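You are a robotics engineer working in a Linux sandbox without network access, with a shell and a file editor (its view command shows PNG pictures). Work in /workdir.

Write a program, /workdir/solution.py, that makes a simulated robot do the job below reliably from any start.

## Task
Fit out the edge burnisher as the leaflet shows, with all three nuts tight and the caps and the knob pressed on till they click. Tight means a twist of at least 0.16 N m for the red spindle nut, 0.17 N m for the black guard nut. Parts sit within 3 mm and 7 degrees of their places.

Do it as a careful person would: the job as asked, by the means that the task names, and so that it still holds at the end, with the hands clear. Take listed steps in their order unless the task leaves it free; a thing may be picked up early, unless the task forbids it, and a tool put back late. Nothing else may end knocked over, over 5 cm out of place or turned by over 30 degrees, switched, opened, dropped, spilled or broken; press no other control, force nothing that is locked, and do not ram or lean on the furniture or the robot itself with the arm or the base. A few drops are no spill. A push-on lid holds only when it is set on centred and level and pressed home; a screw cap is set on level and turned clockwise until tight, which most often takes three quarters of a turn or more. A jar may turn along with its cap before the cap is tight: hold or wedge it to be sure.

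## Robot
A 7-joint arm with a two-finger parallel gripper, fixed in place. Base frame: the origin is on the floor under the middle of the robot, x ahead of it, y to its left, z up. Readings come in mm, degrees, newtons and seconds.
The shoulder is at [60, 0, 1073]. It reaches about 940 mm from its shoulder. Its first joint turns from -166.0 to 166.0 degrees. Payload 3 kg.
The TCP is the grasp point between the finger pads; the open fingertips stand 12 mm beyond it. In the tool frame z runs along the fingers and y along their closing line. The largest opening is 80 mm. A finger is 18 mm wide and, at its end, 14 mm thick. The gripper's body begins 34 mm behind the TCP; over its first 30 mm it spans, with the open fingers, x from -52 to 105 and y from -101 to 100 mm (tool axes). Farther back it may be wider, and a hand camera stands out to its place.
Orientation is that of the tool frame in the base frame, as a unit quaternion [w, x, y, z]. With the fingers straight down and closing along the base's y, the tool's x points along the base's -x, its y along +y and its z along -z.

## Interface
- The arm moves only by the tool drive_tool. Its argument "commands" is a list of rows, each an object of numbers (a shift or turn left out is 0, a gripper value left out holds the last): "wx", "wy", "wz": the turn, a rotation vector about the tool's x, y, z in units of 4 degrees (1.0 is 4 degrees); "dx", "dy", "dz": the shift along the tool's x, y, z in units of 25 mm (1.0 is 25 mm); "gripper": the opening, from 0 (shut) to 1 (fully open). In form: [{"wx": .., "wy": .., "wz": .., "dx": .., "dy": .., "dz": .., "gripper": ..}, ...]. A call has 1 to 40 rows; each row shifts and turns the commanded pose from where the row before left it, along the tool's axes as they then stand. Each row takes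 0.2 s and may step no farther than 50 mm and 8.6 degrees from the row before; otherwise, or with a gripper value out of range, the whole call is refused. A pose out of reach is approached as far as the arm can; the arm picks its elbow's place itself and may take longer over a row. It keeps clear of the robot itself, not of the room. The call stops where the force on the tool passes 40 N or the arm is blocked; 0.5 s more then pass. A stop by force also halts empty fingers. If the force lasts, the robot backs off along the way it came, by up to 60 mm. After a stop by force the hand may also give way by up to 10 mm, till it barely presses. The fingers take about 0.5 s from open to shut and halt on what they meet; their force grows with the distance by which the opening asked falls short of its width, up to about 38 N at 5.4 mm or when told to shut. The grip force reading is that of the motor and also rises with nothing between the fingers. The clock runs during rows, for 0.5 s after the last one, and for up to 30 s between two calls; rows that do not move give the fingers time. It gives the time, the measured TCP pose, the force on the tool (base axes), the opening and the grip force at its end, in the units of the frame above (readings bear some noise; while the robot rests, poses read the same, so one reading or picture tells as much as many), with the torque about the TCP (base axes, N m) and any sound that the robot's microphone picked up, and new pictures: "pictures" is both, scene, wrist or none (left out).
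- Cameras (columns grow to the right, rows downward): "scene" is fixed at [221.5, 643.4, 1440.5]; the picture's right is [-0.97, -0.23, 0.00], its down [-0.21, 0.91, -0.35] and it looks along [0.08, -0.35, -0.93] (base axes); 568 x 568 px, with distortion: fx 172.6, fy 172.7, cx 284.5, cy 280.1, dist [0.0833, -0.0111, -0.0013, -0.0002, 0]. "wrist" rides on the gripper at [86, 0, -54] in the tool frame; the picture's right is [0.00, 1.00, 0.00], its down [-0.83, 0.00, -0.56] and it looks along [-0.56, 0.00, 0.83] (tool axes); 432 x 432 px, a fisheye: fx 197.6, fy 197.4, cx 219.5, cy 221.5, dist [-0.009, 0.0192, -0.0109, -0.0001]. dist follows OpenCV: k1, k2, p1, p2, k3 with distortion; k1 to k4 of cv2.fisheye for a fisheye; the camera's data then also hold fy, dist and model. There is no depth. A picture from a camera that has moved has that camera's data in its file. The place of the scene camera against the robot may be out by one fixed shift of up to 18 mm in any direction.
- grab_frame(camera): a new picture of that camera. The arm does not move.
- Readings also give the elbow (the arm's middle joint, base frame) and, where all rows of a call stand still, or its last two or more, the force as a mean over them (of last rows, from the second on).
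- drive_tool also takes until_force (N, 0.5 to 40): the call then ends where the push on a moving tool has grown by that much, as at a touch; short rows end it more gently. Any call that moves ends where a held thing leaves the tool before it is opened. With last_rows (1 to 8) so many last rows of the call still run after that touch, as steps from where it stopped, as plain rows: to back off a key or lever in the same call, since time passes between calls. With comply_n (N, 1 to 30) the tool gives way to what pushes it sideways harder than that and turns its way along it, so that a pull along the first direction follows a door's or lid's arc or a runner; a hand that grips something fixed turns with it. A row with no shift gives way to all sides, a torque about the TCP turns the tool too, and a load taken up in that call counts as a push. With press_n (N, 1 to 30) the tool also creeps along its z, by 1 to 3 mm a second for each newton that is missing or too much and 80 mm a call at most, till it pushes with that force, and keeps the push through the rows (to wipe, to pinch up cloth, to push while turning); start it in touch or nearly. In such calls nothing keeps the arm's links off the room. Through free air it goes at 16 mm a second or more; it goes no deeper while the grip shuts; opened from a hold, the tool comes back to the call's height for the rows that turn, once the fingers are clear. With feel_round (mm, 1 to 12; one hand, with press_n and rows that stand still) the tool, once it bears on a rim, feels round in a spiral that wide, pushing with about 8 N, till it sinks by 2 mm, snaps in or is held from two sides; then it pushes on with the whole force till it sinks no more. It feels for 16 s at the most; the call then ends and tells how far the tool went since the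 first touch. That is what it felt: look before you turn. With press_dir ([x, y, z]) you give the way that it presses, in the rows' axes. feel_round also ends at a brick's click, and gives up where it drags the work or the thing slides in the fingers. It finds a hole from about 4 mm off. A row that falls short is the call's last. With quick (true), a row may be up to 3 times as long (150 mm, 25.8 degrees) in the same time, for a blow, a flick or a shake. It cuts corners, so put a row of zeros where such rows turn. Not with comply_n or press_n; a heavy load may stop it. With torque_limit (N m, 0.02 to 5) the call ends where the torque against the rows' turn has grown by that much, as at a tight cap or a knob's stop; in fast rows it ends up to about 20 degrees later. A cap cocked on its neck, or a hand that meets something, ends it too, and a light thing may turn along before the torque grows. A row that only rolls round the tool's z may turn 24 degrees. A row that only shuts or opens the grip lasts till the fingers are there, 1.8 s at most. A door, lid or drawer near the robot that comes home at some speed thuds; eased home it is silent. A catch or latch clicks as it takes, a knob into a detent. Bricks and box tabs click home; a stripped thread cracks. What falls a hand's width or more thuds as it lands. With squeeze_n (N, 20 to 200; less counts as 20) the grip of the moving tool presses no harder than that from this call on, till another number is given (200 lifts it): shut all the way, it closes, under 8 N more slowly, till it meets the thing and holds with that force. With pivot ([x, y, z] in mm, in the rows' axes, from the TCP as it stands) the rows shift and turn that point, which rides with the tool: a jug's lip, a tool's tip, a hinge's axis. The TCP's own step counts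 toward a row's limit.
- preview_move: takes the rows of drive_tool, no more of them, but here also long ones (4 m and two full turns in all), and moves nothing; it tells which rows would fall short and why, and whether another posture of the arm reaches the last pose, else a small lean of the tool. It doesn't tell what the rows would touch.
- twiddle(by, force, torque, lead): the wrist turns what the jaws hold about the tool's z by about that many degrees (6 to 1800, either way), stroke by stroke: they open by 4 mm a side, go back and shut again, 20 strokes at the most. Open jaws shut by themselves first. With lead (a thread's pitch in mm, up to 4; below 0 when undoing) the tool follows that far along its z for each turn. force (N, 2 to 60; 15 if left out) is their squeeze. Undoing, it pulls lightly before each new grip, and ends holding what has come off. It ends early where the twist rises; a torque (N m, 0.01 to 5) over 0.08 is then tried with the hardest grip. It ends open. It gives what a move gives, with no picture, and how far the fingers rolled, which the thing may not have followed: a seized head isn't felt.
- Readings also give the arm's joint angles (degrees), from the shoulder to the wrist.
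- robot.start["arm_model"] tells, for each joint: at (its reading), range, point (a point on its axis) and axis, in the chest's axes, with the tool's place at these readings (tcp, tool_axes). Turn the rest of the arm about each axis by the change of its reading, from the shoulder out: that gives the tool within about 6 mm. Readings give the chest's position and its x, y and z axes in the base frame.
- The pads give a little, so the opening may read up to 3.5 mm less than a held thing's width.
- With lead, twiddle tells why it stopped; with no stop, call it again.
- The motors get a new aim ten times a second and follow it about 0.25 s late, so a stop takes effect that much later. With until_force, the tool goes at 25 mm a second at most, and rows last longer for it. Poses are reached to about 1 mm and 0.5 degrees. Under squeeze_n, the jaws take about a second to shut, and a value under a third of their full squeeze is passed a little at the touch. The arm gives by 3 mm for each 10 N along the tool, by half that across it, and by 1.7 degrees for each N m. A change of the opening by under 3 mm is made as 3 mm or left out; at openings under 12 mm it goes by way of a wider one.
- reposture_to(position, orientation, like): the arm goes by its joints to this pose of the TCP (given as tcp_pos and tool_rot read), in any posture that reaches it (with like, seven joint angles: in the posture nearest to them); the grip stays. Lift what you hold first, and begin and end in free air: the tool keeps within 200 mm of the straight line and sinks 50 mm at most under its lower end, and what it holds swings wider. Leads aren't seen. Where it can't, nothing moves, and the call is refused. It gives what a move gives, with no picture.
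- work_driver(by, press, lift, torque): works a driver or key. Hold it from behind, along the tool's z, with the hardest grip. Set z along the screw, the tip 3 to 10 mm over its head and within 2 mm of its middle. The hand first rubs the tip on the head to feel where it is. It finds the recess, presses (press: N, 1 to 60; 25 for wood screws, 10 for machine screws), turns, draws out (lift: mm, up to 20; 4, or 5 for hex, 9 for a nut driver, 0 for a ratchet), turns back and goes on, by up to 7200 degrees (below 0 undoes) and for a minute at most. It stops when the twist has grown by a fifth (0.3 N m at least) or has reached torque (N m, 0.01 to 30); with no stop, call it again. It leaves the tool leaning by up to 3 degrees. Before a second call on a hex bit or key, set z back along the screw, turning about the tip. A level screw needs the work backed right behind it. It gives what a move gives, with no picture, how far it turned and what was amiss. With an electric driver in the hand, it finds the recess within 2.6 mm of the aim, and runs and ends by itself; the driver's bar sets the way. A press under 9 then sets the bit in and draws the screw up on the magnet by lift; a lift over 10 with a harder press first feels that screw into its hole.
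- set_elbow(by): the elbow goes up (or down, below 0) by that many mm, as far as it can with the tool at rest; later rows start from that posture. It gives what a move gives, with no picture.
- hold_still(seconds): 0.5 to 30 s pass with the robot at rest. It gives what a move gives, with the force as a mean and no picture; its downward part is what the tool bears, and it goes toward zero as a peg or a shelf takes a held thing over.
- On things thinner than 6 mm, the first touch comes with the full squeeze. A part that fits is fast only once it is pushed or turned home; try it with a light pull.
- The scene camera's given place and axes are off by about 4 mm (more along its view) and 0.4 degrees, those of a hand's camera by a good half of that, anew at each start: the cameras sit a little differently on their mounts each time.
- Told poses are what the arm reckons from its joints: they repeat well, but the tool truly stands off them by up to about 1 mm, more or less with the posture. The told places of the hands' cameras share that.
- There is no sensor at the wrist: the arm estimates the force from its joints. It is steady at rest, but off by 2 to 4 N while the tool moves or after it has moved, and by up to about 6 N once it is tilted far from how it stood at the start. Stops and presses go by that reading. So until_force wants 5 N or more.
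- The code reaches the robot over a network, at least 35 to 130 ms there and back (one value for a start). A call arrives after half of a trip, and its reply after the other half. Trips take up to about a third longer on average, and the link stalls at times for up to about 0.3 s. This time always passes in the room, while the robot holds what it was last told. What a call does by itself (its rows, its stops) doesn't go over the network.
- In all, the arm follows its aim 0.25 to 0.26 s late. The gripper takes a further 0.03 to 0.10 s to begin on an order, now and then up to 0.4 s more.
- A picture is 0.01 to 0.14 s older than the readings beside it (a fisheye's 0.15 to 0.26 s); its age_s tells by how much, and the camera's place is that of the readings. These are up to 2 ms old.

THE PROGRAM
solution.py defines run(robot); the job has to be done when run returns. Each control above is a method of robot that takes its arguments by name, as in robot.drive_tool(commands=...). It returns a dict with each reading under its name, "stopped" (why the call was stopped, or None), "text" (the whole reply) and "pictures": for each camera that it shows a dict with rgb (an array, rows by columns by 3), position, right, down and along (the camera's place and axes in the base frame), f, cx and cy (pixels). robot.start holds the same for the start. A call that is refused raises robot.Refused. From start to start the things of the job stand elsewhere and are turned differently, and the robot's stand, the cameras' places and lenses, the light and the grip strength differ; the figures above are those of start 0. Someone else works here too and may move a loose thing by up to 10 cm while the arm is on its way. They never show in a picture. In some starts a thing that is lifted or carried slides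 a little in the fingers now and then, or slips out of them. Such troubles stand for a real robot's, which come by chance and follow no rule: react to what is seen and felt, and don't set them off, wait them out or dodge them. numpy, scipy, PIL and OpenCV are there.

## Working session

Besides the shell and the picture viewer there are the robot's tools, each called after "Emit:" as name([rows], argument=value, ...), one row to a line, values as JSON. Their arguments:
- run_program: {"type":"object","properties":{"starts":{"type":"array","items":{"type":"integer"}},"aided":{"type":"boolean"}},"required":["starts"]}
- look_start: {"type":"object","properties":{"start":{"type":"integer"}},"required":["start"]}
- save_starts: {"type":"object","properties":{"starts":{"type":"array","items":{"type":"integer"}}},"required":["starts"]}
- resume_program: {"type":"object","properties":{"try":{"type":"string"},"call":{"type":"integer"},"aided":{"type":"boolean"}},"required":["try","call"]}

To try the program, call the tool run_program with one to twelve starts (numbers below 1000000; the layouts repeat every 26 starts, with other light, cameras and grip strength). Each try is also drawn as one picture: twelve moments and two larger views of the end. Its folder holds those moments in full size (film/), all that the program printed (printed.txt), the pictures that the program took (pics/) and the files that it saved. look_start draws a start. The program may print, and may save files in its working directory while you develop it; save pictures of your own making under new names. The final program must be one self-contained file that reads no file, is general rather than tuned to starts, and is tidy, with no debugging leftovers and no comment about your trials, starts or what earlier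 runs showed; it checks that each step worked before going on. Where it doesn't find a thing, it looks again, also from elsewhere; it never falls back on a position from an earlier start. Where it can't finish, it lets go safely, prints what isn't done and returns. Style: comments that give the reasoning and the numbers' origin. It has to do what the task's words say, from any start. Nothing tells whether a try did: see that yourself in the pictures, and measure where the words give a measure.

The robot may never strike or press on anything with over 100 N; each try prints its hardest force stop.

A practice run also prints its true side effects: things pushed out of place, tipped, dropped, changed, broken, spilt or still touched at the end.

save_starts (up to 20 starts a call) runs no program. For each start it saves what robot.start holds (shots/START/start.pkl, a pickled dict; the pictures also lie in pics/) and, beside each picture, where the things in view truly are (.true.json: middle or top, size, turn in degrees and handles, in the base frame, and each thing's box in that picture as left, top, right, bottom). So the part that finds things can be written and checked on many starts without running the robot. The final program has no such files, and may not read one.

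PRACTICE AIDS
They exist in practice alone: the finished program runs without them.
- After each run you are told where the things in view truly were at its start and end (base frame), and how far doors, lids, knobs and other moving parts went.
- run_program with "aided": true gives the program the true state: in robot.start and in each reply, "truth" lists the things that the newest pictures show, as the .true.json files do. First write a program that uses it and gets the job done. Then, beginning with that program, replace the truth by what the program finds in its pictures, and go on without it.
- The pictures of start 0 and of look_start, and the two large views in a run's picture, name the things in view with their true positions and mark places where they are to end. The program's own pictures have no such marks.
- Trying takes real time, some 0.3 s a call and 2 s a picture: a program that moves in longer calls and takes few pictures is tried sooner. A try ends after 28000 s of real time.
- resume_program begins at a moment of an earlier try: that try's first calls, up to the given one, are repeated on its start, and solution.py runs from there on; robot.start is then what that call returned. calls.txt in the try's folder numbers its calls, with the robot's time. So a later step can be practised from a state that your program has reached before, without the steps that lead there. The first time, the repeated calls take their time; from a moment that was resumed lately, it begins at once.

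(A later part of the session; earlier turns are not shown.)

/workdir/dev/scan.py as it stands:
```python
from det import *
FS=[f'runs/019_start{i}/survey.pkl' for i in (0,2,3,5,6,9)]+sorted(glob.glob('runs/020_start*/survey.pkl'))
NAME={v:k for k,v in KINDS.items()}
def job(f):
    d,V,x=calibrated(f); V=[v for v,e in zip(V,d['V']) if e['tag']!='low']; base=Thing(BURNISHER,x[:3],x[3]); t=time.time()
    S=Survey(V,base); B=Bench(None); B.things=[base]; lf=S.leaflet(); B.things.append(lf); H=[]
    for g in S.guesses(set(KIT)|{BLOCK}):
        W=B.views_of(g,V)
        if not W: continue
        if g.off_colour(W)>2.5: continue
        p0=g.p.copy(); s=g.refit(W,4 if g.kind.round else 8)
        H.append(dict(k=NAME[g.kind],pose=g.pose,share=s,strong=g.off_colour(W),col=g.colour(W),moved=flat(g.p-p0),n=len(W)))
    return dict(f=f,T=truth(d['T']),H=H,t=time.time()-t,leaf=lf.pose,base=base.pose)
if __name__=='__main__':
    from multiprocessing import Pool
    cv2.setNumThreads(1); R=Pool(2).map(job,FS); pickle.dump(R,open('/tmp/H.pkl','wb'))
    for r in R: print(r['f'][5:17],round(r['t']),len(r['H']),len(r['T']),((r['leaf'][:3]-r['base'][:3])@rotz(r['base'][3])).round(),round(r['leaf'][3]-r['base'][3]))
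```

```bash
cd /workdir && cut -c1-220 runs/027_start0/log.txt; echo; grep -n -B8 -A6 "passed its limit" runs/027_start6/log.txt runs/027_start14/log.txt | cut -d: -f2- | cut -c1-240 | sed 's/^runs[^ ]*log.txt-//'
```

```text
80 c53  found 21 mount [1.39 3.56 -2.45 -0.32 -0.02 0.11]
80 c53  == dust pan
106 c56 p000 look guide spool share 0.77 colour 0.40 moved [-0.26 0.31 0 0 0 0] ERR [-0.4 -0.3 -0.1]
111 c60 p001 near 0.73 0.50 ERR [-0.4 -0.3 -0.1]
116 c63 p002 grip 0.68 z 740.20 w 25.00 lean 12 score 8.96 18.50 ERR [0.1 -0.2 0.1]
117 c65  NEW white guide spool [234 643 945] [26 25 32] tcp [634 589 793]
122 c66  NEW white guide spool [234 644 781] [26 25 32] tcp [234 643 958]
129 c67  set True [234.29 643.78 740.5]
138 c72 p003 look dark wheel share 0.62 colour 0.50 moved [-0.36 -0.22 0 0 0 0] ERR [-1 -1.4 0]
142 c76 p004 near 0.48 0.51 ERR [-1 -1.4 0]
147 c79 p005 grip 0.50 z 739.99 w 53.50 lean 12 score 17.97 18.50 ERR [-0.5 -0.2 -0]
148 c81  NEW dark wide-groove wheel [150 590 751] [54 54 22] tcp [399 407 780]
148 c81  STOPPED drive_tool stopped in row 16: the held thing left the tool; the commanded pose is now the measured one
148 c81  heard: thud
152 c81  TROUBLE dust pan: a move ended early: stopped in row 16: the held thing left the tool; the commanded pose is now the measured on at [133.8 601.5 839.5] [-235.23 12.53] [91.2 33 -6.9 106.4 -5.5 50.5 -35.9]
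152 c81  == dust pan
196 c115  resurvey 
213 c118 p006 look speed knob share 0.22 colour 0.24 moved [-0 -0.61 0 0 0 0]
217 c122 p007 near 0.20 0.29
222 c125 p008 grip 0.20 z 740.78 w 26.80 lean 0 score 18.50 18.50
231 c129  set True [602.39 135.13 740.48]
242 c134 p009 look dust pan share 0.60 colour 0.33 moved [-0.05 -0.4 0 -0.75 0 0] ERR [0.7 -0.3 0]
246 c138 p010 near 0.61 0.27 ERR [0.7 -0.3 0]
252 c141 p011 grip 0.51 z 740.30 w 27.50 lean 0 score 18.50 18.50 ERR [1.7 0.7 0.3]
252 c141  TROUBLE dust pan: the fingers did not close on the dust pan at [414.4 660.45 764] [-227.05 0.01] [57.2 60.6 6.7 70 -7.7 49.5 -67.5]
252 c141  == dust pan
294 c173  resurvey 
312 c176 p012 look dust pan share 0.49 colour 0.34 moved [3.62 -1.77 0 0.15 0 0] ERR [16.4 13.6 0]
316 c180 p013 near 0.40 0.40 ERR [16.4 13.6 0]
320 c181  TROUBLE dust pan: the hand met something over the dust pan at [421.64 666.17 780.4] [-226.93 0.02] [59.9 60.8 2.3 66.6 -2.5 52.7 -70.5]
320 c181  == dust pan
366 c215  resurvey 
385 c218 p014 look dust pan share 0.51 colour 0.27 moved [-0.31 -1.32 0 -1.33 0 0] ERR [0.4 -1.8 0]
389 c222 p015 near 0.55 0.29 ERR [0.4 -1.8 0]
394 c225 p016 grip 0.47 z 739.38 w 27.50 lean 0 score 18.50 18.50 ERR [1.5 0.9 -0.6]
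394 c225  TROUBLE dust pan: the fingers did not close on the dust pan at [412.64 659.41 764] [-227.99 0.01] [52.4 61.1 13.6 70.5 -15.7 50 -62.4]
394 c225  == dust pan
438 c257  resurvey 
456 c260 p017 look dust pan share 0.55 colour 0.32 moved [-0.4 -0.78 0 -0.99 0 0] ERR [-0 -1 0]
461 c264 p018 near 0.53 0.31 ERR [-0 -1 0]
466 c267 p019 grip 0.51 z 739.68 w 27.50 lean 0 score 18.50 18.50 ERR [1.1 0.5 -0.3]
466 c267  TROUBLE dust pan: the fingers did not close on the dust pan at [411.07 658.44 764] [-228.53 -0.07] [56.4 60.3 7.8 70.9 -8.6 49.5 -65.6]

155-1566 c729 p069 check 0.35  moved [0.34 0.32 0.32 0 -0.07 0.16] w 7.90 ERR [-1 -0.5 0.6]
156-1566 c729  deck [0.39 0.57 0.2] -0.05
157-1574 c736  aim [0.41 -0.12 2.5]
158-1577 c737  down True [0.02 -0.73 -18.1] F [1.9 -1.3 1.1]
159-1580 c740 p070 height 0.00 0.32 0.71 ERR [-1 0.3 0]
160-1580 c740  == guide spool
161-1588 c745 p071 look guide spool share 0.87 colour 0.70 moved [-0.34 -0.36 0 0 0 0] ERR [-0.6 -0.3 -0.1]
162-1592 c749 p072 near 0.74 0.32 ERR [-0.6 -0.3 -0.1]
163:1596 c752  STOPPED drive_tool stopped in row 1: the force on the tool passed its limit at 71 N (the readings are from after the stop); the commanded pose is now the measured one
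164-1597 c752 p073 grip 0.66 z 740.60 w 24.40 lean 0 score 18.10 18.50 ERR [0.6 -0.4 0.5]
165-1598 c754  NEW white guide spool [375 412 891] [26 25 32] tcp [496 136 792]
166-1605 c758 p074 check 0.48  moved [-0.19 0.37 -0.38 0 0 -0.05] w 24.60 ERR [-0.2 -0.2 0.7]
167-1605 c758  deck [0.18 -0.03 0.09] -0.06
168-1610 c762  aim [0.08 0.21 49.73]
169-1614 c763  down False [-0.13 0.56 8.33] F [0.6 -0.1 0.7]
--
205-1731 c843 p091 look speed knob share 0.23 colour 0.22 moved [0.13 -0.65 0 0 0 0]
206-1735 c847 p092 near 0.20 0.20
207-1740 c850 p093 grip 0.19 z 739.17 w 27.10 lean 0 score 17.08 12.50
208-1745 c854 p094 check 0.22  moved [0.08 0.22 0.14 0 -0.01 0.01] w 27.10
209-1745 c854  deck [0.67 -0.51 0.04] -0.01
210-1749 c857  aim [0.17 -0.17 14.47]
211-1751 c858  down True [0.1 0.47 0.87] F [0.2 -2 0.6]
212-1754 c859  press 20 816.80 [] F [-2.4 -6.9 19.6]
213:1754 c860  STOPPED drive_tool stopped in row 3: the force on the tool passed its limit at 59 N (the readings are from after the stop); the commanded pose is now the measured one
214-1755 c860  press 30 813.00 [] F [-0.6 -2.2 1.2]
215-1773 c872  press 20 831.30 [] F [-4 -8.3 20.1]
 snap
 snap'] F [-6.8 -10.9 30.6]
218-1777 c875 p095 height 0.00 0.14 0.11
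219-1777 c875  == wax socket
--
2-87 c57  == dust pan
3-111 c60 p000 look dark wheel share 0.66 colour 0.64 moved [-0.22 0.19 0 0 0 0] ERR [-1.1 0.1 0]
4-116 c64 p001 near 0.54 0.61 ERR [-1.1 0.1 0]
5-121 c67 p002 grip 0.57 z 740.16 w 54.00 lean 0 score 14.90 17.56 ERR [-2.1 1.3 0.2]
6-122 c69  NEW dark wide-groove wheel [469 -151 853] [54 54 22] tcp [406 398 778]
7-133 c71  set True [470.98 -149 740.06]
8-141 c76 p003 look spindle nut share 0.80 colour 0.54 moved [0.1 0.23 0 0 0 0] ERR [-0.4 0 0.6]
9-146 c80 p004 near 0.70 0.54 ERR [-0.4 0 0.6]
10:149 c83  STOPPED drive_tool stopped in row 1: the force on the tool passed its limit at 40 N (the readings are from after the stop); the commanded pose is now the measured one
11-150 c83 p005 grip 0.61 z 740.56 w 29.20 lean 0 score 18.49 18.50 ERR [-0.9 2.3 0.2]
12-151 c85  NEW red spindle nut [548 -232 848] [30 30 15] tcp [408 316 781]
13-162 c87  set True [550.7 -230.29 740.66]
14-177 c94 p006 look dust pan share 0.79 colour 0.06 moved [-3.44 -0.9 0 -0.74 0 0] ERR [-4.2 1.1 0]
15-182 c98 p007 near 0.80 0.57 ERR [-4.2 1.1 0]
16-187 c101 p008 grip 0.76 z 739.66 w 2.50 lean 35 score 17.93 18.50 ERR [-2.9 1.2 -0.3]
```

```bash
cd /workdir && cat dev/pk.py; head -c 1500 runs/027_start6/calls.txt; sed -n '748,756p;856,862p' runs/027_start6/calls.txt | cut -c1-400; grep -h "twists\|stroke" runs/027_start*/log.txt | cut -c1-200
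```

```text
from lib import *
BYNAME={k.name:k for k in KIT+[BURNISHER,BLOCK]}
def load(f):
    d=pickle.load(open(f,'rb')); v=View.__new__(View); v.__dict__.update({k:d[k] for k in ('rgb','width','p','axes','f','centre','k')}); v.d=d
    t=Thing(BYNAME[d['kind']],d['pose'][:3]); t.pose=d['pose'].copy(); return v,t
def show(f,size=240,pad=14):
    v,t=load(f); im=crop(v,t.world(t.kind.outline(t.local(v.p))[:,:3]),size,pad); cv2.putText(im,f.split('start')[1][:-4]+' '+v.d['tag'],(2,10),0,.4,(255,255,0)); return im
if __name__=='__main__':
    run=sys.argv[1]; tile([show(f'runs/{run}_start{a.split(":")[0]}/p{int(a.split(":")[1]):03d}.pkl',300) for a in sys.argv[2:]],4)
1 0.1 s grab_frame
2 2.9 s drive_tool
3 4.4 s drive_tool
4 4.5 s grab_frame
5 8.3 s drive_tool
6 10.3 s drive_tool
7 10.3 s grab_frame
8 13.3 s drive_tool
9 14.9 s drive_tool
10 14.9 s grab_frame
11 17.9 s drive_tool
12 19.4 s drive_tool
13 19.6 s grab_frame
14 22.5 s drive_tool
15 23.3 s drive_tool
16 24.7 s reposture_to
17 26.3 s drive_tool
18 26.3 s grab_frame
19 29.3 s drive_tool
20 30.9 s drive_tool
21 30.9 s grab_frame
22 37.1 s drive_tool
23 38.7 s drive_tool
24 38.8 s grab_frame
25 41.3 s drive_tool
26 42.8 s drive_tool
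27 42.9 s grab_frame
28 46.0 s drive_tool
29 48.3 s drive_tool
30 48.4 s grab_frame
31 51.5 s drive_tool
32 53.8 s drive_tool
33 53.8 s grab_frame
34 56.8 s drive_tool
35 59.1 s drive_tool
36 59.1 s grab_frame
37 61.5 s drive_tool
38 63.1 s drive_tool
39 63.1 s grab_frame
40 66.0 s drive_tool
41 68.3 s drive_tool
42 68.4 s grab_frame
43 70.4 s drive_tool
44 71.9 s drive_tool
45 72.0 s grab_frame
46 73.9 s drive_tool
47 75.5 s drive_tool
48 75.5 s grab_frame
49 77.7 s drive_tool
50 79.3 s drive_tool
51 79.3 s grab_frame
52 103.7 s drive_tool
53 106.6 s drive_tool
54 106.6 s grab_frame
55 108.2 s drive_tool
56 110.0 s drive_tool
57 111.2 s drive_tool
58 111.2 s grab_frame
59 114.4 s drive_tool
60 114.5 s grab_frame
61 115.8 s drive_tool
62 117.0 s drive_tool
63 120.4 s drive_tool
64 122.2 s drive_tool
65 126.6 s drive_tool
66 127.9 s drive_tool
67 129.1 s drive_tool
68 133.5 s drive_tool
69 135.3 s drive_tool
70 135.4 s grab_frame
71 137.2 s drive_tool
7748 1592.5 s drive_tool
749 1592.5 s grab_frame
750 1595.7 s drive_tool
751 1595.7 s grab_frame
752 1596.6 s drive_tool
753 1597.8 s drive_tool
754 1601.4 s drive_tool
755 1602.1 s drive_tool
756 1603.4 s reposture_to
856 1747.6 s drive_tool
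857 1748.8 s drive_tool
858 1751.1 s drive_tool
859 1753.7 s drive_tool
860 1754.7 s drive_tool
861 1756.3 s drive_tool
862 1757.6 s drive_tool
550 c337  TEXT tcp_pos: [497.6, 426.4, 911.4] | contact_force: [-0.6, 0.4, 1.2] | mean force: [-0.6, 0.51, 1.16] | wrist_torque: [-0.18, -0.08, -0.06] | gripper_width: 45.5 | grasp_force: 0.1 | finger
603 c338  TEXT tcp_pos: [497.6, 426.6, 909.0] | contact_force: [-1.6, -0.4, 0.9] | mean force: [-1.58, -0.33, 0.92] | wrist_torque: [-0.16, 0.02, -0.07] | gripper_width: 44.8 | grasp_force: 0.0 | fing
655 c339  TEXT tcp_pos: [497.5, 426.5, 906.6] | contact_force: [-0.7, 0.9, 1.4] | mean force: [-0.69, 0.85, 1.43] | wrist_torque: [-0.25, -0.06, -0.07] | gripper_width: 44.8 | grasp_force: 0.1 | finge
779 c384  stroke 110 [29.93 30]
1145 c532  twists 11.00 0.13 [0.03 0.33 0.33 0.32 0.1 0.29 0.41 0.31]
1148 c535  stroke 110 [29.93 30]
1195 c555  twists 1.22 0.00 [0.34 0.25 0.4 0.57]
1271 c598  stroke 110 [-190.07 30]
1519 c694  twists 7.03 0.06 [0.06 0 0.12 -0.07 0.26 0.41 0.24 0.35]
505 c312  TEXT tcp_pos: [703.3, -49.9, 912.1] | contact_force: [-1.2, 0.9, 0.8] | mean force: [-1.23, 0.93, 0.81] | wrist_torque: [-0.19, -0.15, -0.02] | gripper_width: 44.6 | grasp_force: 0.0 | finge
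556 c313  TEXT tcp_pos: [703.3, -49.7, 910.7] | contact_force: [0.1, 0.6, 0.7] | mean force: [0.13, 0.59, 0.71] | wrist_torque: [-0.16, 0.16, -0.22] | gripper_width: 44.6 | grasp_force: 0.1 | fingers 
605 c314  TEXT tcp_pos: [703.0, -49.8, 909.0] | contact_force: [0.0, 0.5, 1.6] | mean force: [0.01, 0.55, 1.58] | wrist_torque: [-0.13, 0.02, -0.23] | gripper_width: 44.6 | grasp_force: 0.0 | fingers 
727 c359  stroke 80 [-219.99 -25]
1015 c493  twists 7.11 0.06 [0.01 0.01 0.16 0.01 0.43 0.35 0.67 0.43]
1048 c515  stroke 100 [-239.99 25]
1301 c619  twists 6.94 0.04 [0.04 0.06 -0.07 0.05 0.33 0.27 0.29 0.19]
529 c312  TEXT tcp_pos: [551.6, 350.3, 910.9] | contact_force: [-0.6, -0.6, -0.9] | mean force: [-0.76, -0.95, -0.67] | wrist_torque: [0.07, -0.11, -0.06] | gripper_width: 45.7 | grasp_force: 0.1 | st
572 c313  TEXT tcp_pos: [552.0, 351.7, 907.2] | contact_force: [-0.8, -1.1, -0.7] | mean force: [-0.8, -1.45, -0.65] | wrist_torque: [0.07, -0.28, 0.0] | gripper_width: 44.8 | grasp_force: 0.0 | stops
621 c314  TEXT tcp_pos: [552.1, 352.0, 903.1] | contact_force: [-1.4, -0.4, 0.3] | mean force: [-1.48, -0.5, -0.02] | wrist_torque: [-0.02, -0.18, -0.11] | gripper_width: 44.8 | grasp_force: 0.1 | sto
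671 c315  TEXT tcp_pos: [552.2, 352.1, 903.1] | contact_force: [-0.3, 0.2, -0.3] | mean force: [-0.33, 0.05, -0.21] | wrist_torque: [-0.03, -0.15, -0.04] | gripper_width: 44.8 | grasp_force: 0.0 | sto
757 c360  stroke 105 [-194.94 -25]
1017 c462  twists 7.00 0.05 [-0.03 0.09 -0.02 0.01 0.29 0.33 0.42 0.24]
1055 c488  stroke 75 [-239.94 25]
1500 c704  twists 11.04 0.10 [0.24 0.11 0.15 0.11 0.19 0.16 0.3 0.23]
436 c288  TEXT tcp_pos: [426.4, 424.8, 910.8] | contact_force: [-0.6, 2.2, -0.1] | mean force: [-0.18, 1.8, -0.04] | wrist_torque: [-0.33, -0.2, 0.11] | gripper_width: 44.8 | grasp_force: 0.1 | finger
478 c289  TEXT tcp_pos: [426.1, 425.8, 907.7] | contact_force: [-0.2, 2.1, 0.9] | mean force: [0.05, 1.93, 0.46] | wrist_torque: [-0.2, 0.03, 0.23] | gripper_width: 44.8 | grasp_force: 0.0 | fingers r
528 c290  TEXT tcp_pos: [426.1, 425.4, 904.8] | contact_force: [0.4, 2.1, -0.7] | mean force: [0.3, 1.99, -0.46] | wrist_torque: [-0.26, 0.15, 0.19] | gripper_width: 44.5 | grasp_force: 0.1 | fingers 
588 c291  TEXT tcp_pos: [426.1, 425.6, 904.8] | contact_force: [0.4, 0.7, -0.1] | mean force: [0.36, 0.55, 0.0] | wrist_torque: [-0.14, 0.02, 0.11] | gripper_width: 45.6 | grasp_force: 0.0 | fingers r
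751 c385  stroke 110 [30 30]
976 c481  twists 7.03 0.10 [-0.17 -0.19 -0.01 0.07 0.14 0.26 0.37 0.22]
1008 c503  stroke 110 [-190 30]
1370 c651  twists 11.00 0.09 [-0.06 0.15 0.09 0.17 0.16 0.18 0.18 0.13]
1374 c654  stroke 110 [-190 30]
1508 c712  twists 3.97 0.08 [0.25 0.11 0.19 -0.16 0.2 0.14 0.22 0.32]
514 c322  TEXT tcp_pos: [390.3, 532.7, 912.0] | contact_force: [-1.3, 0.1, 0.0] | mean force: [-1.45, 0.35, -0.04] | wrist_torque: [-0.06, -0.03, 0.11] | gripper_width: 45.0 | grasp_force: 0.2 | finge
557 c323  TEXT tcp_pos: [390.3, 532.6, 910.8] | contact_force: [-2.3, -0.8, -0.1] | mean force: [-2.56, -0.59, -0.07] | wrist_torque: [-0.01, -0.16, 0.12] | gripper_width: 44.5 | grasp_force: 0.0 | fi
609 c324  TEXT tcp_pos: [390.1, 532.4, 907.8] | contact_force: [-0.9, 0.2, 0.5] | mean force: [-1.07, 0.25, 0.48] | wrist_torque: [0.05, -0.08, 0.07] | gripper_width: 44.5 | grasp_force: 0.0 | fingers
736 c375  stroke 105 [-149.99 -25]
1064 c509  twists 9.33 0.06 [0.25 0.13 0.08 0.17 0.21 0.15 0.21 0.28]
1101 c535  stroke 75 [-194.99 25]
1389 c679  twists 7.29 0.09 [-0.02 0.41 0.06 0.07 0.24 0.22 0.27 0.22]
537 c342  TEXT tcp_pos: [498.6, 424.8, 913.7] | contact_force: [0.1, 1.0, -0.2] | mean force: [0.16, 1.02, -0.17] | wrist_torque: [0.07, 0.23, -0.09] | gripper_width: 44.6 | grasp_force: 0.0 | fingers
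588 c343  TEXT tcp_pos: [498.5, 424.7, 913.9] | contact_force: [1.8, 0.8, -0.2] | mean force: [1.8, 0.74, -0.27] | wrist_torque: [0.07, 0.32, 0.0] | gripper_width: 44.4 | grasp_force: 0.0 | fingers ro
638 c344  TEXT tcp_pos: [499.0, 425.0, 914.2] | contact_force: [0.8, 0.3, 0.0] | mean force: [0.83, 0.24, -0.02] | wrist_torque: [0.08, 0.07, -0.04] | gripper_width: 44.6 | grasp_force: 0.1 | fingers 
760 c397  stroke 110 [29.81 30]
1028 c505  twists 7.94 0.11 [0.05 0.1 0.42 -0.02 0.28 0.3 0.34 0.34]
1068 c533  stroke 110 [-190.19 30]
1372 c657  twists 9.17 0.12 [0.05 0.33 0.24 0 0.2 0.51 0.2 0.3]
504 c322  TEXT tcp_pos: [462.3, 390.4, 912.7] | contact_force: [0.4, -0.4, 0.7] | mean force: [0.33, -0.45, 0.64] | wrist_torque: [0.07, -0.04, 0.13] | gripper_width: 45.4 | grasp_force: 0.1 | fingers
554 c323  TEXT tcp_pos: [462.1, 391.2, 909.8] | contact_force: [0.7, -0.2, 0.5] | mean force: [0.72, -0.25, 0.48] | wrist_torque: [-0.05, -0.1, 0.12] | gripper_width: 45.4 | grasp_force: 0.1 | fingers
603 c324  TEXT tcp_pos: [462.1, 390.5, 908.6] | contact_force: [0.8, 0.7, 0.6] | mean force: [0.71, 0.8, 0.47] | wrist_torque: [-0.21, -0.04, 0.05] | gripper_width: 45.9 | grasp_force: 0.1 | fingers r
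654 c325  TEXT tcp_pos: [462.5, 391.6, 908.5] | contact_force: [0.4, -0.5, 0.7] | mean force: [0.33, -0.39, 0.74] | wrist_torque: [0.03, -0.06, 0.24] | gripper_width: 44.8 | grasp_force: 0.1 | fingers
745 c380  stroke 110 [29.96 30]
1043 c504  twists 9.17 0.10 [0.29 0.07 -0.14 0.21 0.27 0.16 0.19 0.28]
1077 c528  stroke 110 [-190.04 30]
1305 c624  twists 7.03 0.07 [0 -0.01 -0.16 0.02 0.31 0.32 0.22 0.27]
466 c288  TEXT tcp_pos: [355.5, 498.1, 911.2] | contact_force: [-0.2, -1.3, -0.3] | mean force: [-0.3, -1.34, -0.06] | wrist_torque: [0.03, -0.01, -0.09] | gripper_width: 45.3 | grasp_force: 0.1 | fin
508 c289  TEXT tcp_pos: [355.9, 497.0, 909.0] | contact_force: [1.3, -1.1, -0.2] | mean force: [0.87, -0.89, -0.04] | wrist_torque: [0.14, 0.13, -0.17] | gripper_width: 45.3 | grasp_force: 0.0 | finge
560 c290  TEXT tcp_pos: [355.3, 497.6, 906.3] | contact_force: [0.3, 0.3, -0.3] | mean force: [0.45, -0.38, 0.07] | wrist_torque: [-0.11, 0.0, 0.01] | gripper_width: 45.8 | grasp_force: 0.1 | fingers 
611 c291  TEXT tcp_pos: [355.6, 497.4, 906.0] | contact_force: [1.0, -0.7, -0.2] | mean force: [1.05, -0.72, -0.16] | wrist_torque: [-0.07, 0.14, -0.2] | gripper_width: 44.7 | grasp_force: 0.0 | finge
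693 c339  stroke 110 [30.11 30]
1053 c487  twists 11.00 0.08 [0.05 0.06 -0.03 0 0.05 0 -0.1 0.1]
1057 c490  stroke 110 [30.11 30]
1217 c556  twists 4.58 0.04 [0.1 0.16 0.18 0.17 0.21 0.21 0.16 0.26]
1254 c582  stroke 110 [-189.89 30]
1510 c688  twists 7.64 0.07 [0.01 -0.02 0.26 0.12 0.15 0.13 0.36 0.3]
545 c348  TEXT tcp_pos: [567.6, 355.9, 911.4] | contact_force: [0.6, -0.2, 0.4] | mean force: [0.6, 0.18, 0.64] | wrist_torque: [-0.11, 0.2, 0.07] | gripper_width: 44.6 | grasp_force: 0.0 | fingers ro
586 c349  TEXT tcp_pos: [567.5, 356.1, 907.9] | contact_force: [2.2, 1.3, -0.2] | mean force: [2.22, 1.64, -0.24] | wrist_torque: [-0.1, 0.42, 0.15] | gripper_width: 44.6 | grasp_force: 0.0 | fingers 
635 c350  TEXT tcp_pos: [567.5, 355.9, 905.5] | contact_force: [0.9, 1.3, -0.2] | mean force: [0.9, 1.24, -0.17] | wrist_torque: [-0.26, 0.16, 0.17] | gripper_width: 44.6 | grasp_force: 0.1 | fingers 
```

```bash
cd /workdir && grep -l "passed its limit" runs/02*/log.txt; grep -h -A1 "passed its limit" runs/02[0-6]*/log.txt | cut -c1-200; echo; grep -h -A2 "look dust pan" runs/02[137]*/log.txt | grep " grip " | cut -c1-140; echo; sed -n '/== guard/,$p' runs/027_start9/log.txt | head -12 | cut -c1-200; echo;  sed -n '/== speed knob/,$p' runs/027_start11/log.txt | head -8 | cut -c1-200; echo; sed -n '/== dust pan/,/== drive/p' runs/027_start16/log.txt | cut -c1-200
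```

```text
runs/027_start14/log.txt
runs/027_start6/log.txt

187 c99 p009 grip 0.62 z 739.46 w 23.50 lean 0 score 18.50 18.50 ERR [0 0.2 -0.5]
217 c117 p013 grip 0.57 z 739.87 w 23.50 lean 12 score 14.45 9.95 ERR [0.3 -0.1 -0.1]
149 c83 p005 grip 0.62 z 739.94 w 23.50 lean 0 score 18.50 16.77 ERR [0.6 -0.9 -0.1]
191 c107 p010 grip 0.59 z 739.81 w 23.50 lean 0 score 18.50 16.77 ERR [-0.9 0.1 -0.2]
234 c131 p015 grip 0.65 z 739.04 w 23.40 lean 0 score 18.50 16.77 ERR [-0.9 0.4 -1]
104 c59 p001 grip 0.65 z 739.78 w 23.30 lean 0 score 18.50 18.50 ERR [-1.2 -1.2 -0.2]
252 c133 p011 grip 0.71 z 740.03 w 23.50 lean 0 score 15.65 18.50 ERR [0.2 -0.7 0]
141 c73 p005 grip 0.66 z 739.88 w 23.50 lean 0 score 14.49 17.45 ERR [-0.7 -0.5 -0.1]
152 c81 p005 grip 0.65 z 740.22 w 23.60 lean 0 score 16.82 16.22 ERR [1.8 0.2 0.2]
197 c105 p010 grip 0.70 z 740.07 w 23.60 lean 0 score 18.50 16.22 ERR [0.1 -0.2 0.1]
115 c63 p001 grip 0.71 z 739.47 w 23.40 lean 0 score 15.58 17.63 ERR [0.1 -0.7 -0.5]
162 c91 p009 grip 0.60 z 738.65 w 23.80 lean -12 score 15.33 15.83 ERR [-0.6 -1.3 -1.3]
200 c111 p014 grip 0.69 z 740.11 w 23.50 lean 0 score 18.50 16.97 ERR [-0.4 0 0.1]
126 c65 p001 grip 0.61 z 740.41 w 23.50 lean 0 score 18.50 17.69 ERR [-0.9 -0.1 0.4]
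155 c89 p009 grip 0.61 z 739.72 w 23.40 lean 0 score 18.50 16.31 ERR [-1.3 0.1 -0.3]
131 c77 p005 grip 0.71 z 739.99 w 23.40 lean 12 score 10.68 12.12 ERR [-0.4 0.6 -0]
252 c141 p011 grip 0.51 z 740.30 w 27.50 lean 0 score 18.50 18.50 ERR [1.7 0.7 0.3]
394 c225 p016 grip 0.47 z 739.38 w 27.50 lean 0 score 18.50 18.50 ERR [1.5 0.9 -0.6]
466 c267 p019 grip 0.51 z 739.68 w 27.50 lean 0 score 18.50 18.50 ERR [1.1 0.5 -0.3]
251 c144 p010 grip 0.51 z 740.40 w 23.50 lean 0 score 17.45 17.59 ERR [0.6 0.3 0.4]
213 c120 p007 grip 0.65 z 739.65 w 23.40 lean 12 score 18.50 13.87 ERR [0.3 0.6 -0.4]
187 c101 p008 grip 0.76 z 739.66 w 2.50 lean 35 score 17.93 18.50 ERR [-2.9 1.2 -0.3]
233 c121 p011 grip 0.69 z 740.62 w 23.60 lean 12 score 16.79 12.57 ERR [-0.1 0.4 0.6]
171 c103 p008 grip 0.54 z 739.94 w 23.50 lean 0 score 18.50 16.28 ERR [0.6 -0.9 -0.1]
142 c81 p005 grip 0.69 z 739.93 w 2.50 lean 0 score 18.50 18.50 ERR [-1 0.5 -0.1]
178 c99 p008 grip 0.61 z 739.87 w 23.50 lean 0 score 18.50 18.17 ERR [-1.2 0.7 -0.1]
231 c130 p012 grip 0.62 z 739.68 w 23.50 lean 0 score 18.50 18.17 ERR [-1 0.4 -0.3]
179 c101 p008 grip 0.51 z 740.04 w 23.60 lean 0 score 16.72 17.57 ERR [2.1 -1 0]
258 c147 p011 grip 0.55 z 739.88 w 23.60 lean 0 score 16.47 17.57 ERR [2.4 -0.5 -0.1]
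171 c97 p008 grip 0.66 z 739.65 w 23.50 lean 12 score 18.50 10.64 ERR [-0.4 -0.5 -0.3]
174 c93 p008 grip 0.42 z 739.48 w 23.50 lean -12 score 15.77 15.77 ERR [-1 -0.1 -0.5]
132 c77 p005 grip 0.61 z 739.93 w 23.80 lean 12 score 8.46 13.87 ERR [-0.3 0.3 -0.1]

693 c352  == guard
702 c357 p049 look guard share 0.74 colour 0.61 moved [-1.24 0.9 0 0.37 0 0] ERR [-1 1.3 0]
705 c358  TROUBLE guard: a move ended early: out of reach at [757.6 -38.9 879.3] [-56.52 44.91] [-14.4 76.2 5.9 26 26.1 110 47.2]
705 c358  == guard
709 c361  TROUBLE guard: a move ended early: out of reach at [755.7 -38.9 944.7] [-56.69 44.76] [-15.3 73.3 9 22.4 24.8 115.5 51]
709 c361  == guard
712 c364  TROUBLE guard: a move ended early: out of reach at [753.4 -38.1 974.4] [-56.58 44.87] [-16.3 69 11.4 26.3 23.1 115.7 52]
712 c364  == guard
714 c366  TROUBLE guard: a move ended early: out of reach at [750.8 -37.5 988.9] [-56.69 44.76] [-24 66.8 33.9 33.4 5 112.4 56.3]
714 c366  == guard
761 c400  resurvey 
780 c405 p050 look guard share 0.70 colour 0.58 moved [-1.5 0.96 0 0.4 0 0] ERR [-1.3 1.3 0]

1729 c837  == speed knob
1747 c842 p096 look speed knob share 0.32 colour 0.14 moved [-2.43 -1.84 0 0 0 0]
1752 c846 p097 near 0.33 0.27
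1757 c849 p098 grip 0.30 z 739.98 w 27.00 lean 45 score 14.75 12.50
1763 c851  TROUBLE speed knob: a move ended early: out of reach at [635.6 351.1 915.3] [-191.08 45.37] [69.3 54.1 -38.4 76.9 163.6 -32.7 74.4]
1763 c851  == speed knob
1765 c853  TROUBLE speed knob: a move ended early: out of reach at [635.3 349 929.8] [-191.13 45.89] [69.7 52.6 -38.7 77.6 162.7 -33.2 74.3]
1765 c853  == speed knob

80 c55  == dust pan
107 c58 p000 look spacer share 0.81 colour 1.16 moved [0.17 0.25 0 0 0 0] ERR [-1.4 0.3 -0.2]
112 c62 p001 near 0.69 1.46 ERR [-1.4 0.3 -0.2]
116 c65 p002 grip 0.70 z 740.41 w 22.30 lean 0 score 18.50 18.50 ERR [-0.6 -0.8 0.2]
117 c67  NEW brass wheel spacer [134 560 846] [24 23 10] tcp [306 413 779]
126 c69  set True [134.16 558.99 740.41]
133 c74 p003 look dust pan share 0.76 colour 0.33 moved [0.1 0.45 0 -0.07 0 0] ERR [-0.7 -0.3 0]
138 c78 p004 near 0.75 0.29 ERR [-0.7 -0.3 0]
142 c81 p005 grip 0.69 z 739.93 w 2.50 lean 0 score 18.50 18.50 ERR [-1 0.5 -0.1]
144 c83  NEW grey dust pan [742 6 886] [80 103 34] tcp [289 733 790]
150 c84  NEW grey dust pan [742 6 781] [80 103 34] tcp [724 -24 895]
156 c85  set True [742.02 7.02 740.19]
169 c92 p006 look dust pan share 0.63 colour 0.02 moved [-0.24 -0.31 0 -0.19 0 0] ERR [-1.2 0.7 0]
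173 c96 p007 near 0.60 0.39 ERR [-1.2 0.7 0]
178 c99 p008 grip 0.61 z 739.87 w 23.50 lean 0 score 18.50 18.17 ERR [-1.2 0.7 -0.1]
179 c101  NEW grey dust pan [299 440 856] [80 103 34] tcp [713 40 788]
186 c104  NEW grey dust pan [300 442 776] [80 103 34] tcp [267 410 885]
188 c105 p009 check 0.20  moved [-0.01 -0 0.01 0 0 -0.02] w 23.50 ERR [-1.2 -0.8 0.1]
188 c105  deck [0 0 0] 0.00
200 c113  slid True [-0.24 -92.72 -50.31] F [-1.9 -0.5 -0.7]
201 c114  TROUBLE dust pan: the pan does not go in at [267.62 410.4 772.3] [44.8 -0.08] [61.3 23 1.4 143.2 -2.2 13.7 20.3]
201 c114  == dust pan
202 c116  NEW grey dust pan [739 4 855] [80 103 34] tcp [267 410 787]
212 c118  set True [741.78 7.23 746.59]
221 c123 p010 look dust pan share 0.76 colour 0.20 moved [-1.83 -0.88 0 -0.17 0 0] ERR [-1 0.4 0]
226 c127 p011 near 0.60 0.56 ERR [-1 0.4 0]
231 c130 p012 grip 0.62 z 739.68 w 23.50 lean 0 score 18.50 18.17 ERR [-1 0.4 -0.3]
239 c134 p013 check 0.05  moved [0.03 -0 0.03 -0 -0 0.06] w 23.50 ERR [-0.8 0.1 -0.8]
239 c134  deck [0 0 0] 0.00
252 c142  slid False [0.08 -63.45 -51.01] F [-2.4 0 -1.7]
260 c146  pushed True 24.64
261 c149 p014 height 0.00 0.00 0.43 ERR [-0.9 -0.5 0]
261 c149  == drive collar
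```

```bash
cd /workdir && dev/py dev/pk.py 027 0:9 0:11 0:12 0:13 0:14 0:16 6:73 14:5 && cat dev/lib.py dev/plan2.py dev/why.py
```

```text
import glob,pickle,sys,json
for f in sorted(glob.glob('/workdir/src/[a-s]_*.py')): exec(compile(open(f).read(),f,'exec'))
def tile(ims,n,path='/tmp/a.png',gain=1.):
    ims=[np.dstack([i]*3) if i.ndim==2 else i for i in ims]; h=max(i.shape[0] for i in ims); w=max(i.shape[1] for i in ims)
    ims=[np.pad(i,((0,h-i.shape[0]),(0,w-i.shape[1]),(0,0))) for i in ims]
    while len(ims)%n: ims.append(np.zeros_like(ims[0]))
    im=np.vstack([np.hstack(ims[i:i+n]) for i in range(0,len(ims),n)])
    cv2.imwrite(path,np.clip(im[...,::-1]*gain,0,255).astype(np.uint8))
def views(d): return [View(v['shot'],v['width']) for v in d['V']]
def lv(f):
    d=pickle.load(open(f,'rb')); v=View(d,d['width']); w,x,y,z=d['rot']; v.tcp=np.array(d['tcp']); v.hand=Rotation.from_quat([x,y,z,w]).as_matrix(); return v
def crop(v,P,size=240,pad=8,mark=True):
    px=v.project(P); lo,hi=px.min(0)-pad,px.max(0)+pad; c=(lo+hi)/2; k=size/max(hi-lo)
    M=np.array([[k,0,size/2-k*c[0]],[0,k,size/2-k*c[1]]]); im=cv2.warpAffine(v.rgb,M,(size,size),flags=cv2.INTER_CUBIC); im=np.clip(im*(110/max(np.median(im),40)),0,255).astype(np.uint8)
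    if mark:
        for q in (px-c)*k+size/2: cv2.circle(im,tuple(int(round(t)) for t in q),1,(0,255,0),-1)
    return im
from scan import *
class Rb: start=pickle.load(open('shots/0/start.pkl','rb'))
def log(*a,**k): pass
class Dry(Job):
    def pick(s,part,plan):
        s.out.append(f'{NAME[part.kind]}:{plan.score:.0f}'+(f'/L{plan.lean}' if plan.lean else '')); s.bench.loose.remove(part)
    def set_down(s,spot): s.out[-1]+='>aside'; s.bench.loose.append(spot); return spot
def job(w):
    st=int(w['f'].split('start')[1].split('/')[0]); Rb.start=pickle.load(open(f'shots/{st}/start.pkl','rb'))
    J=Dry(Rb); J.out=[]; B=J.bench; B.spots=w['spots']; t=time.time()
    B.fixed=[Thing(k,p[:3],p[3]) for k,p in zip((BURNISHER,LEAFLET),w['fixed'])]; J.burnisher=B.fixed[0]
    B.loose=[Thing(KINDS[k],p[:3],p[3]) for k,p in w['loose']]
    try: J.make_room(STEPS); J.out.append('|')
    except Trouble as e: J.out.append(f'!!! {e}')
    for step in STEPS:
        kind=step.kind; way=J.way(step)
        try:
            if kind is PAN:
                lane = Thing(LANE, J.burnisher.p, J.burnisher.yaw)
                for thing in list(B.loose):
                    if thing.kind is not PAN and lane.overlaps(thing): J.move_aside(thing)
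            part=J.find(kind); plan=J.make_plan(part,way,kind.grips[:1])
            if not plan: part=J.move_aside(part,way); plan=J.make_plan(part,way,kind.grips[:1])
            J.pick(part,plan)
        except Trouble as e: J.out.append(f'!!!{NAME[kind]} {e}')
        if kind is NUT:
            grip=NUT.grips[0]._replace(yaws=range(0, 360, 5)); R=[]
            for lean in (-25, -20, -15, 0,20, 25, 30, 35):
                poses = B.poses([J.seat(step, step.home)], grip, lean, B.things)
                R.append((max(next(n for n in range(25) if n == 24 or poses[(i - n) % len(poses)].score < 7) for i in range(len(poses))),lean))
            J.out.append(f'stroke{max(R)}')
        B.fixed.append(J.seat(step,step.home))
    print(st,round(time.time()-t),' '.join(o for o in J.out if '>' in o or '!' in o or 'stroke' in o or o=='|' or int(o.split(':')[1].split('/')[0])<8 or 'pan' in o),flush=True)
if __name__=='__main__':
    from multiprocessing import Pool
    Pool(2).map(job,pickle.load(open('dev/worlds.pkl','rb')),1)
from scan import *
W={int(w['f'].split('start')[1].split('/')[0]):w for w in pickle.load(open('dev/worlds.pkl','rb'))}
class Rb: pass
def world(st):
    w=W[st]; Rb.start=pickle.load(open(f'shots/{st}/start.pkl','rb')); J=Job(Rb); B=J.bench; B.spots=w['spots']
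    B.fixed=[Thing(k,p[:3],p[3]) for k,p in zip((BURNISHER,LEAFLET),w['fixed'])]; J.burnisher=B.fixed[0]
    B.loose=[Thing(KINDS[k],p[:3],p[3]) for k,p in w['loose']]; return J
def draw(J,size=(560,420)):
    im=np.full((size[1],size[0],3),255,np.uint8); b=J.burnisher; k=0.4
    g=np.stack(np.meshgrid((np.arange(size[0])-size[0]/2)/k,-(np.arange(size[1])-size[1]*0.42)/k,0),-1)[:,:,0]; P=b.world(g)
    r=np.hypot(*(P-J.arm.shoulder)[...,:2].transpose(2,0,1)); im[(r%200<2.5)]=200
    for t in J.bench.things:
        sol=t.kind.solids[:1] if t.kind is LEAFLET else t.kind.solids
        im[gaps(t.local(P),sol)[0].min(-1)<0]=(120,120,120) if t in J.bench.fixed else (255,80,0)
    for t in J.bench.loose:
        q=b.local(t.p); cv2.putText(im,NAME[t.kind],(int(q[0]*k+size[0]/2)+6,int(-q[1]*k+size[1]*.42)),0,.35,(0,0,0))
    return im
if __name__=='__main__':
  ims=[]
  for st,k in [(int(a.split(':')[0]),a.split(':')[1]) for a in sys.argv[1:]]:
    J=world(st); B=J.bench; ims.append(draw(J))
    for part in [t for t in B.loose if t.kind is KINDS[k]]:
        print(st,k,'r',flat(part.p-J.arm.shoulder).__round__(),'local',J.burnisher.local(part.p).round(),'leaf',B.fixed[1].local(part.p).round(),'yaw',round(part.yaw-bearing(part.p-J.arm.shoulder)))
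        for gi,grip in enumerate(part.kind.grips):
          o=[]
          for lean in (0,12,-12,25,-25,35,45,55):
            p=np.tile(part.world([grip.x,grip.y,grip.tips+fingertip(lean)]),(len(grip.yaws),1)); axes=np.array([hand_axes(part.yaw+y,lean) for y in grip.yaws])
            room=J.arm.posture(p,axes)[3]; room2=J.arm.posture(p*[1,1,0]+960*UP,axes)[3]
            cf=B.clearance(p,axes,opening_for(grip),B.fixed); cl=B.clearance(p,axes,opening_for(grip),[t for t in B.loose if t is not part])
            own=B.clearance(p,axes,opening_for(grip),[part]); i=np.argmax(np.minimum(np.minimum(room,room2),cf)); o.append(f'L{lean}:{room[i]:.0f},{room2[i]:.0f},{cf[i]:.0f},{cl[i]:.0f},{own[i]:.0f}')
          print('  ',gi,' '.join(o))
  tile(ims,2)
```

View /tmp/a.png

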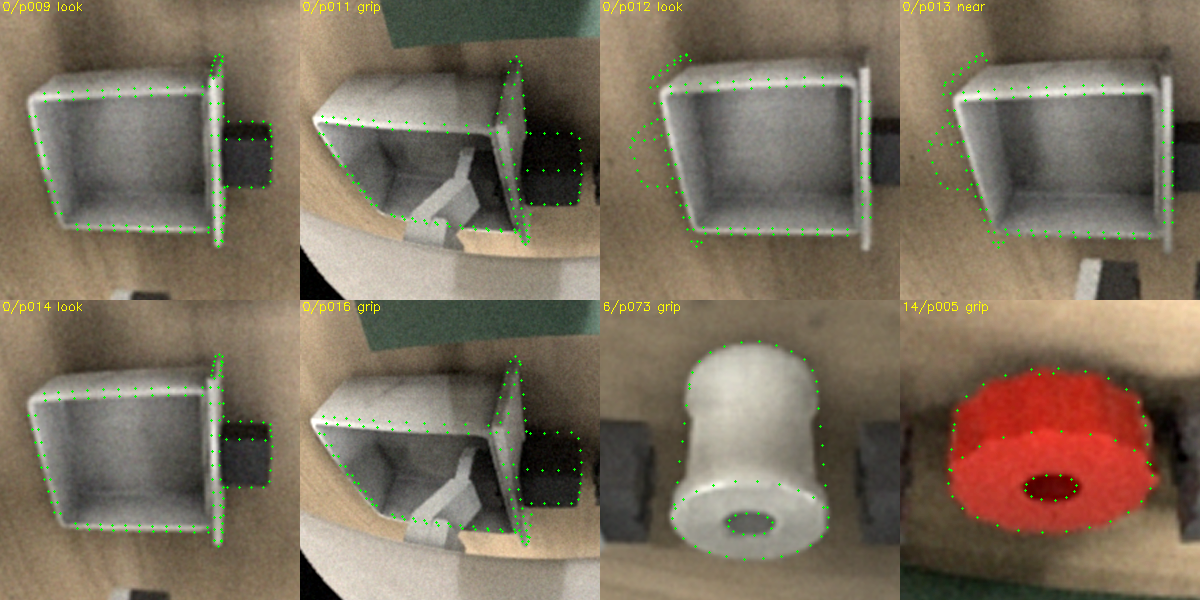

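```bash
cd /workdir && ls runs/023_start0 | grep -v "^p0\|^p1" ; grep -n "squeeze" runs/023_start0/*.py 2>/dev/null | cut -c1-200; ls runs/027_start0 | grep -v "^p0\|^p1"; grep -h " grip " runs/023_start[13]/log.txt | cut -c1-90 | head -30
```

```text
calls.txt
film
film.png
log.txt
pics
printed.txt
solution.py
445:    def __init__(self, name, solids, holes=(), colour=None, grips=(), squeeze=200):
447:        self.colour, self.grips, self.squeeze = colour, grips, squeeze
500:WAX = turned_part("wax stick", [(10.2, 0, 51.6)], 0, 34.5, (0.26, -0.82, 0.0), squeeze=20)
991:        arm.jaws(0, squeeze_n=kind.squeeze)
1161:            arm.jaws(0, squeeze_n=36)
calls.txt
film
film.png
log.txt
pics
printed.txt
solution.py
115 c65 p001 grip 0.29 z 740.52 w 26.80 lean 0 score 15.77 17.00
149 c83 p005 grip 0.62 z 739.94 w 23.50 lean 0 score 18.50 16.77 ERR [0.6 -0.9 -0.1]
191 c107 p010 grip 0.59 z 739.81 w 23.50 lean 0 score 18.50 16.77 ERR [-0.9 0.1 -0.2]
234 c131 p015 grip 0.65 z 739.04 w 23.40 lean 0 score 18.50 16.77 ERR [-0.9 0.4 -1]
283 c160 p020 grip 0.64 z 740.77 w 35.30 lean 0 score 18.50 18.50 ERR [0.8 -0.8 0.6]
314 c180 p026 grip 0.84 z 740.54 w 54.60 lean 0 score 18.50 18.50 ERR [-0.3 -1 0.4]
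351 c206 p032 grip 0.59 z 741.16 w 23.00 lean 0 score 18.50 17.10 ERR [-0.1 -0 1]
381 c224 p038 grip 0.44 z 740.01 w 53.40 lean 0 score 18.50 18.50 ERR [-0.1 -0.7 0]
420 c248 p044 grip 0.50 z 739.23 w 45.50 lean 35 score 18.26 18.50 ERR [-0.6 -0.8 -0.9]
459 c272 p050 grip 0.44 z 740.30 w 30.90 lean 0 score 13.01 8.10 ERR [-0.7 -0.4 -0.3]
490 c291 p056 grip 0.58 z 739.42 w 28.90 lean 35 score 16.82 18.50 ERR [-0.4 -0.3 -1]
694 c325 p062 grip 0.65 z 740.09 w 54.00 lean 0 score 18.50 18.50 ERR [-0.5 -1.2 0.1]
730 c349 p068 grip 0.60 z 740.63 w 24.00 lean 25 score 18.50 18.50
1214 c566 p075 grip 0.54 z 740.51 w 23.90 lean 25 score 14.63 18.50
1546 c727 p082 grip 0.36 z 740.01 w 8.00 lean 0 score 16.22 18.43 ERR [0.6 0.6 0]
1582 c752 p088 grip 0.29 z 740.15 w 7.90 lean -12 score 18.27 18.50 ERR [-0.4 -0.5 0.1]
1621 c778 p094 grip 0.67 z 740.87 w 25.00 lean 0 score 15.91 18.43 ERR [-0.8 -0.3 0.8]
1652 c798 p100 grip 0.76 z 740.28 w 25.20 lean 12 score 18.50 18.50 ERR [-0.4 -0.5 0.2]
1692 c824 p106 grip 0.62 z 741.28 w 15.00 lean 0 score 16.15 9.79 ERR [-184.5 -147.3 1.9]
1733 c852 p112 grip 0.39 z 739.78 w 14.80 lean 0 score 11.50 9.90 ERR [-0.6 -0.2 -0.6]
1778 c882 p118 grip 0.21 z 740.92 w 26.90 lean 0 score 16.97 12.50
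1821 c911 p124 grip 0.41 z 740.37 w 27.50 lean 0 score 18.50 8.50 ERR [-0.9 0.1 0.4]
1861 c937 p130 grip 0.50 z 740.08 w 20.00 lean 12 score 14.65 9.50 ERR [-0.7 -0.3 -0.1]
108 c57 p001 grip 0.62 z 740.56 w 25.90 lean 0 score 16.50 17.86 ERR [-0.3 -0.5 0.5]
141 c73 p005 grip 0.66 z 739.88 w 23.50 lean 0 score 14.49 17.45 ERR [-0.7 -0.5 -0.1]
190 c100 p010 grip 0.28 z 740.26 w 0.00 lean 0 score 9.50 18.50 ERR [-12.8 -53.7 0.1]
271 c144 p012 grip 0.55 z 739.09 w 35.30 lean 12 score 18.50 18.50 ERR [-0.8 -0.5 -1.1]
309 c167 p018 grip 0.76 z 741.00 w 55.20 lean 0 score 18.50 18.50 ERR [-0.6 -0.9 0.9]
349 c191 p024 grip 0.33 z 740.28 w 23.00 lean 12 score 15.08 17.10 ERR [-0.6 -1.3 0.1]
384 c211 p030 grip 0.42 z 740.43 w 54.00 lean 0 score 17.75 18.50 ERR [-0.7 -0.6 0.4]
```

```bash
cd /workdir && cat > solution.py <<'E'
import numpy as np, time
def run(robot):
    def close(**k):
        t=robot.drive_tool(commands=[{"gripper":0},{},{}],**k); return t
    r=close(squeeze_n=200); print('first',r['stopped'],r['gripper_width'],r['contact_force'],r['grasp_force'])
    for name,k in (('fast',dict(squeeze_n=200)),('s100',dict(squeeze_n=100)),('s36',dict(squeeze_n=36))):
        out=[];ts=[]
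        for i in range(24):
            robot.drive_tool(commands=[{"gripper":41/80},{},{}])
            d=(-1)**i*(1+(i//2)%4)
            a=robot.drive_tool(commands=[{"dy":d/25},{}])
            r=close(**k); ts.append(r['time']-a['time'])
            if r['stopped']: out.append((d,r['stopped'][:80]))
        print(name,out,np.mean(ts).round(2),r['gripper_width'],r['grasp_force'])
E
```

```text
(no output)
```

Emit:
resume_program(try="027_start14", call=82)

```text
start 14: the program ran to its end; ended at 422 s after 217 calls; force stops 3, the hardest at 40 N; side effects: eb nut is still touched; picture: runs/028_start14/film.png
truly, at the start (base frame, mm): steel drive collar middle [350.0, 266.0, 745.0], turned 180.0 degrees; white felt wheel middle [422.0, 483.0, 748.0], turned -167.0 degrees; brass wheel spacer middle [540.0, 627.0, 745.0], turned 150.0 degrees; dark wide-groove wheel middle [407.0, 398.0, 751.0], turned 88.0 degrees; pale three-groove wheel middle [393.0, 601.0, 751.0], turned 10.0 degrees; black top flange middle [599.0, 586.0, 744.0], turned 30.0 degrees; grey dust pan middle [414.0, 781.0, 757.0], turned -119.0 degrees; yellow guard middle [659.0, -104.0, 786.0], turned 57.0 degrees; steel guide axle middle [666.0, 233.0, 773.0], turned 114.0 degrees; white guide spool middle [467.0, -28.0, 756.0], turned 18.0 degrees; steel guide axle middle [382.0, 199.0, 773.0], turned 154.0 degrees; white guide spool middle [531.0, -61.0, 756.0], turned 138.0 degrees; brass wax socket middle [685.0, 113.0, 758.0], turned -85.0 degrees; orange wax stick middle [417.0, -61.0, 766.0], turned 29.0 degrees; red spindle nut middle [409.0, 317.0, 747.0], turned -159.0 degrees; blue axle cap middle [598.0, 62.0, 746.0], turned -25.0 degrees
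truly, at the end (base frame, mm): steel drive collar middle [350.0, 266.0, 745.0], turned 180.0 degrees; white felt wheel middle [422.0, 483.0, 748.0], turned -167.0 degrees; brass wheel spacer middle [540.0, 627.0, 745.0], turned 150.0 degrees; dark wide-groove wheel middle [470.0, -151.0, 751.0], turned 68.0 degrees; pale three-groove wheel middle [393.0, 601.0, 751.0], turned 10.0 degrees; black top flange middle [599.0, 586.0, 744.0], turned 30.0 degrees; grey dust pan middle [414.0, 781.0, 757.0], turned -119.0 degrees; yellow guard middle [659.0, -104.0, 786.0], turned 57.0 degrees; steel guide axle middle [666.0, 233.0, 773.0], turned 114.0 degrees; steel guide axle middle [382.0, 199.0, 773.0], turned 154.0 degrees; white guide spool middle [531.0, -61.0, 756.0], turned 138.0 degrees; brass wax socket middle [685.0, 113.0, 758.0], turned -85.0 degrees; red spindle nut middle [409.0, 315.0, 748.0], turned -145.0 degrees; blue axle cap middle [598.0, 62.0, 746.0], turned -25.0 degrees; black guard nut middle [718.0, 299.0, 747.0], turned -28.0 degrees; grey speed knob middle [429.0, 213.0, 748.0], turned -10.0 degrees
first stopped in row 1: the force on the tool passed its limit at 40 N (the readings are from after the stop); the commanded pose is now the measured one 29.2 [0.1, -0.9, -0.6] 29.9
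fast [(-2, 'stopped in row 2: the force on the tool passed its limit at 40 N (the readings a')] 1.4 28.6 29.6
s100 [] 1.41 28.4 30.6
s36 [(2, 'stopped in row 1: the force on the tool passed its limit at 40 N (the readings a')] 1.4 28.4 29.8
```

```bash
cd /workdir && sed -n '1,8p' runs/027_start6/log.txt | cut -c1-120; cat > solution.py <<'E'
import numpy as np, time
def run(robot):
    W=25.6
    r=robot.drive_tool(commands=[{"gripper":0},{},{}],squeeze_n=200); print('first',r['stopped'],r['gripper_width'])
    modes={'fast':[{"gripper":0},{},{}],
           'step':[{"gripper":(W+4)/80},{},{"gripper":(W+1)/80},{},{"gripper":(W-2)/80},{},{"gripper":0},{},{}]}
    rng=np.random.default_rng(0); y=0
    for name,rows in modes.items():
        out=[];ts=[]
        for i in range(90):
            d=(-1)**i*rng.uniform(.6,2.2)
            a=robot.drive_tool(commands=[{"gripper":(W+12)/80},{},{"dy":d/25-y},{}]); y=d/25*0.0
            r=robot.drive_tool(commands=rows); ts.append(r['time']-a['time'])
            if r['stopped']: out.append((round(d,1),r['stopped'][11:13],r['stopped'].split('limit at')[-1][:5]))
        print(name,out,np.mean(ts).round(2),r['gripper_width'],r['grasp_force'],r['tcp_pos'])
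E
```

```text
79 c51  found 21 mount [1.35 2.1 -1.13 -0.11 0.21 -0.35]
79 c51  == dust pan
107 c54 p000 look guide spool share 0.87 colour 0.72 moved [-0.45 0.53 0 0 0 0] ERR [-0.9 1.1 -0.1]
111 c58 p001 near 0.71 0.53 ERR [-0.9 1.1 -0.1]
116 c61 p002 grip 0.64 z 740.77 w 25.30 lean 0 score 17.93 18.50 ERR [0.2 -0.1 0.7]
117 c63  NEW white guide spool [28 594 826] [26 25 32] tcp [243 412 791]
127 c65  set True [27.8 594.94 740.97]
135 c70 p003 look speed knob share 0.42 colour 0.14 moved [1.1 -0.92 0 0 0 0]
```

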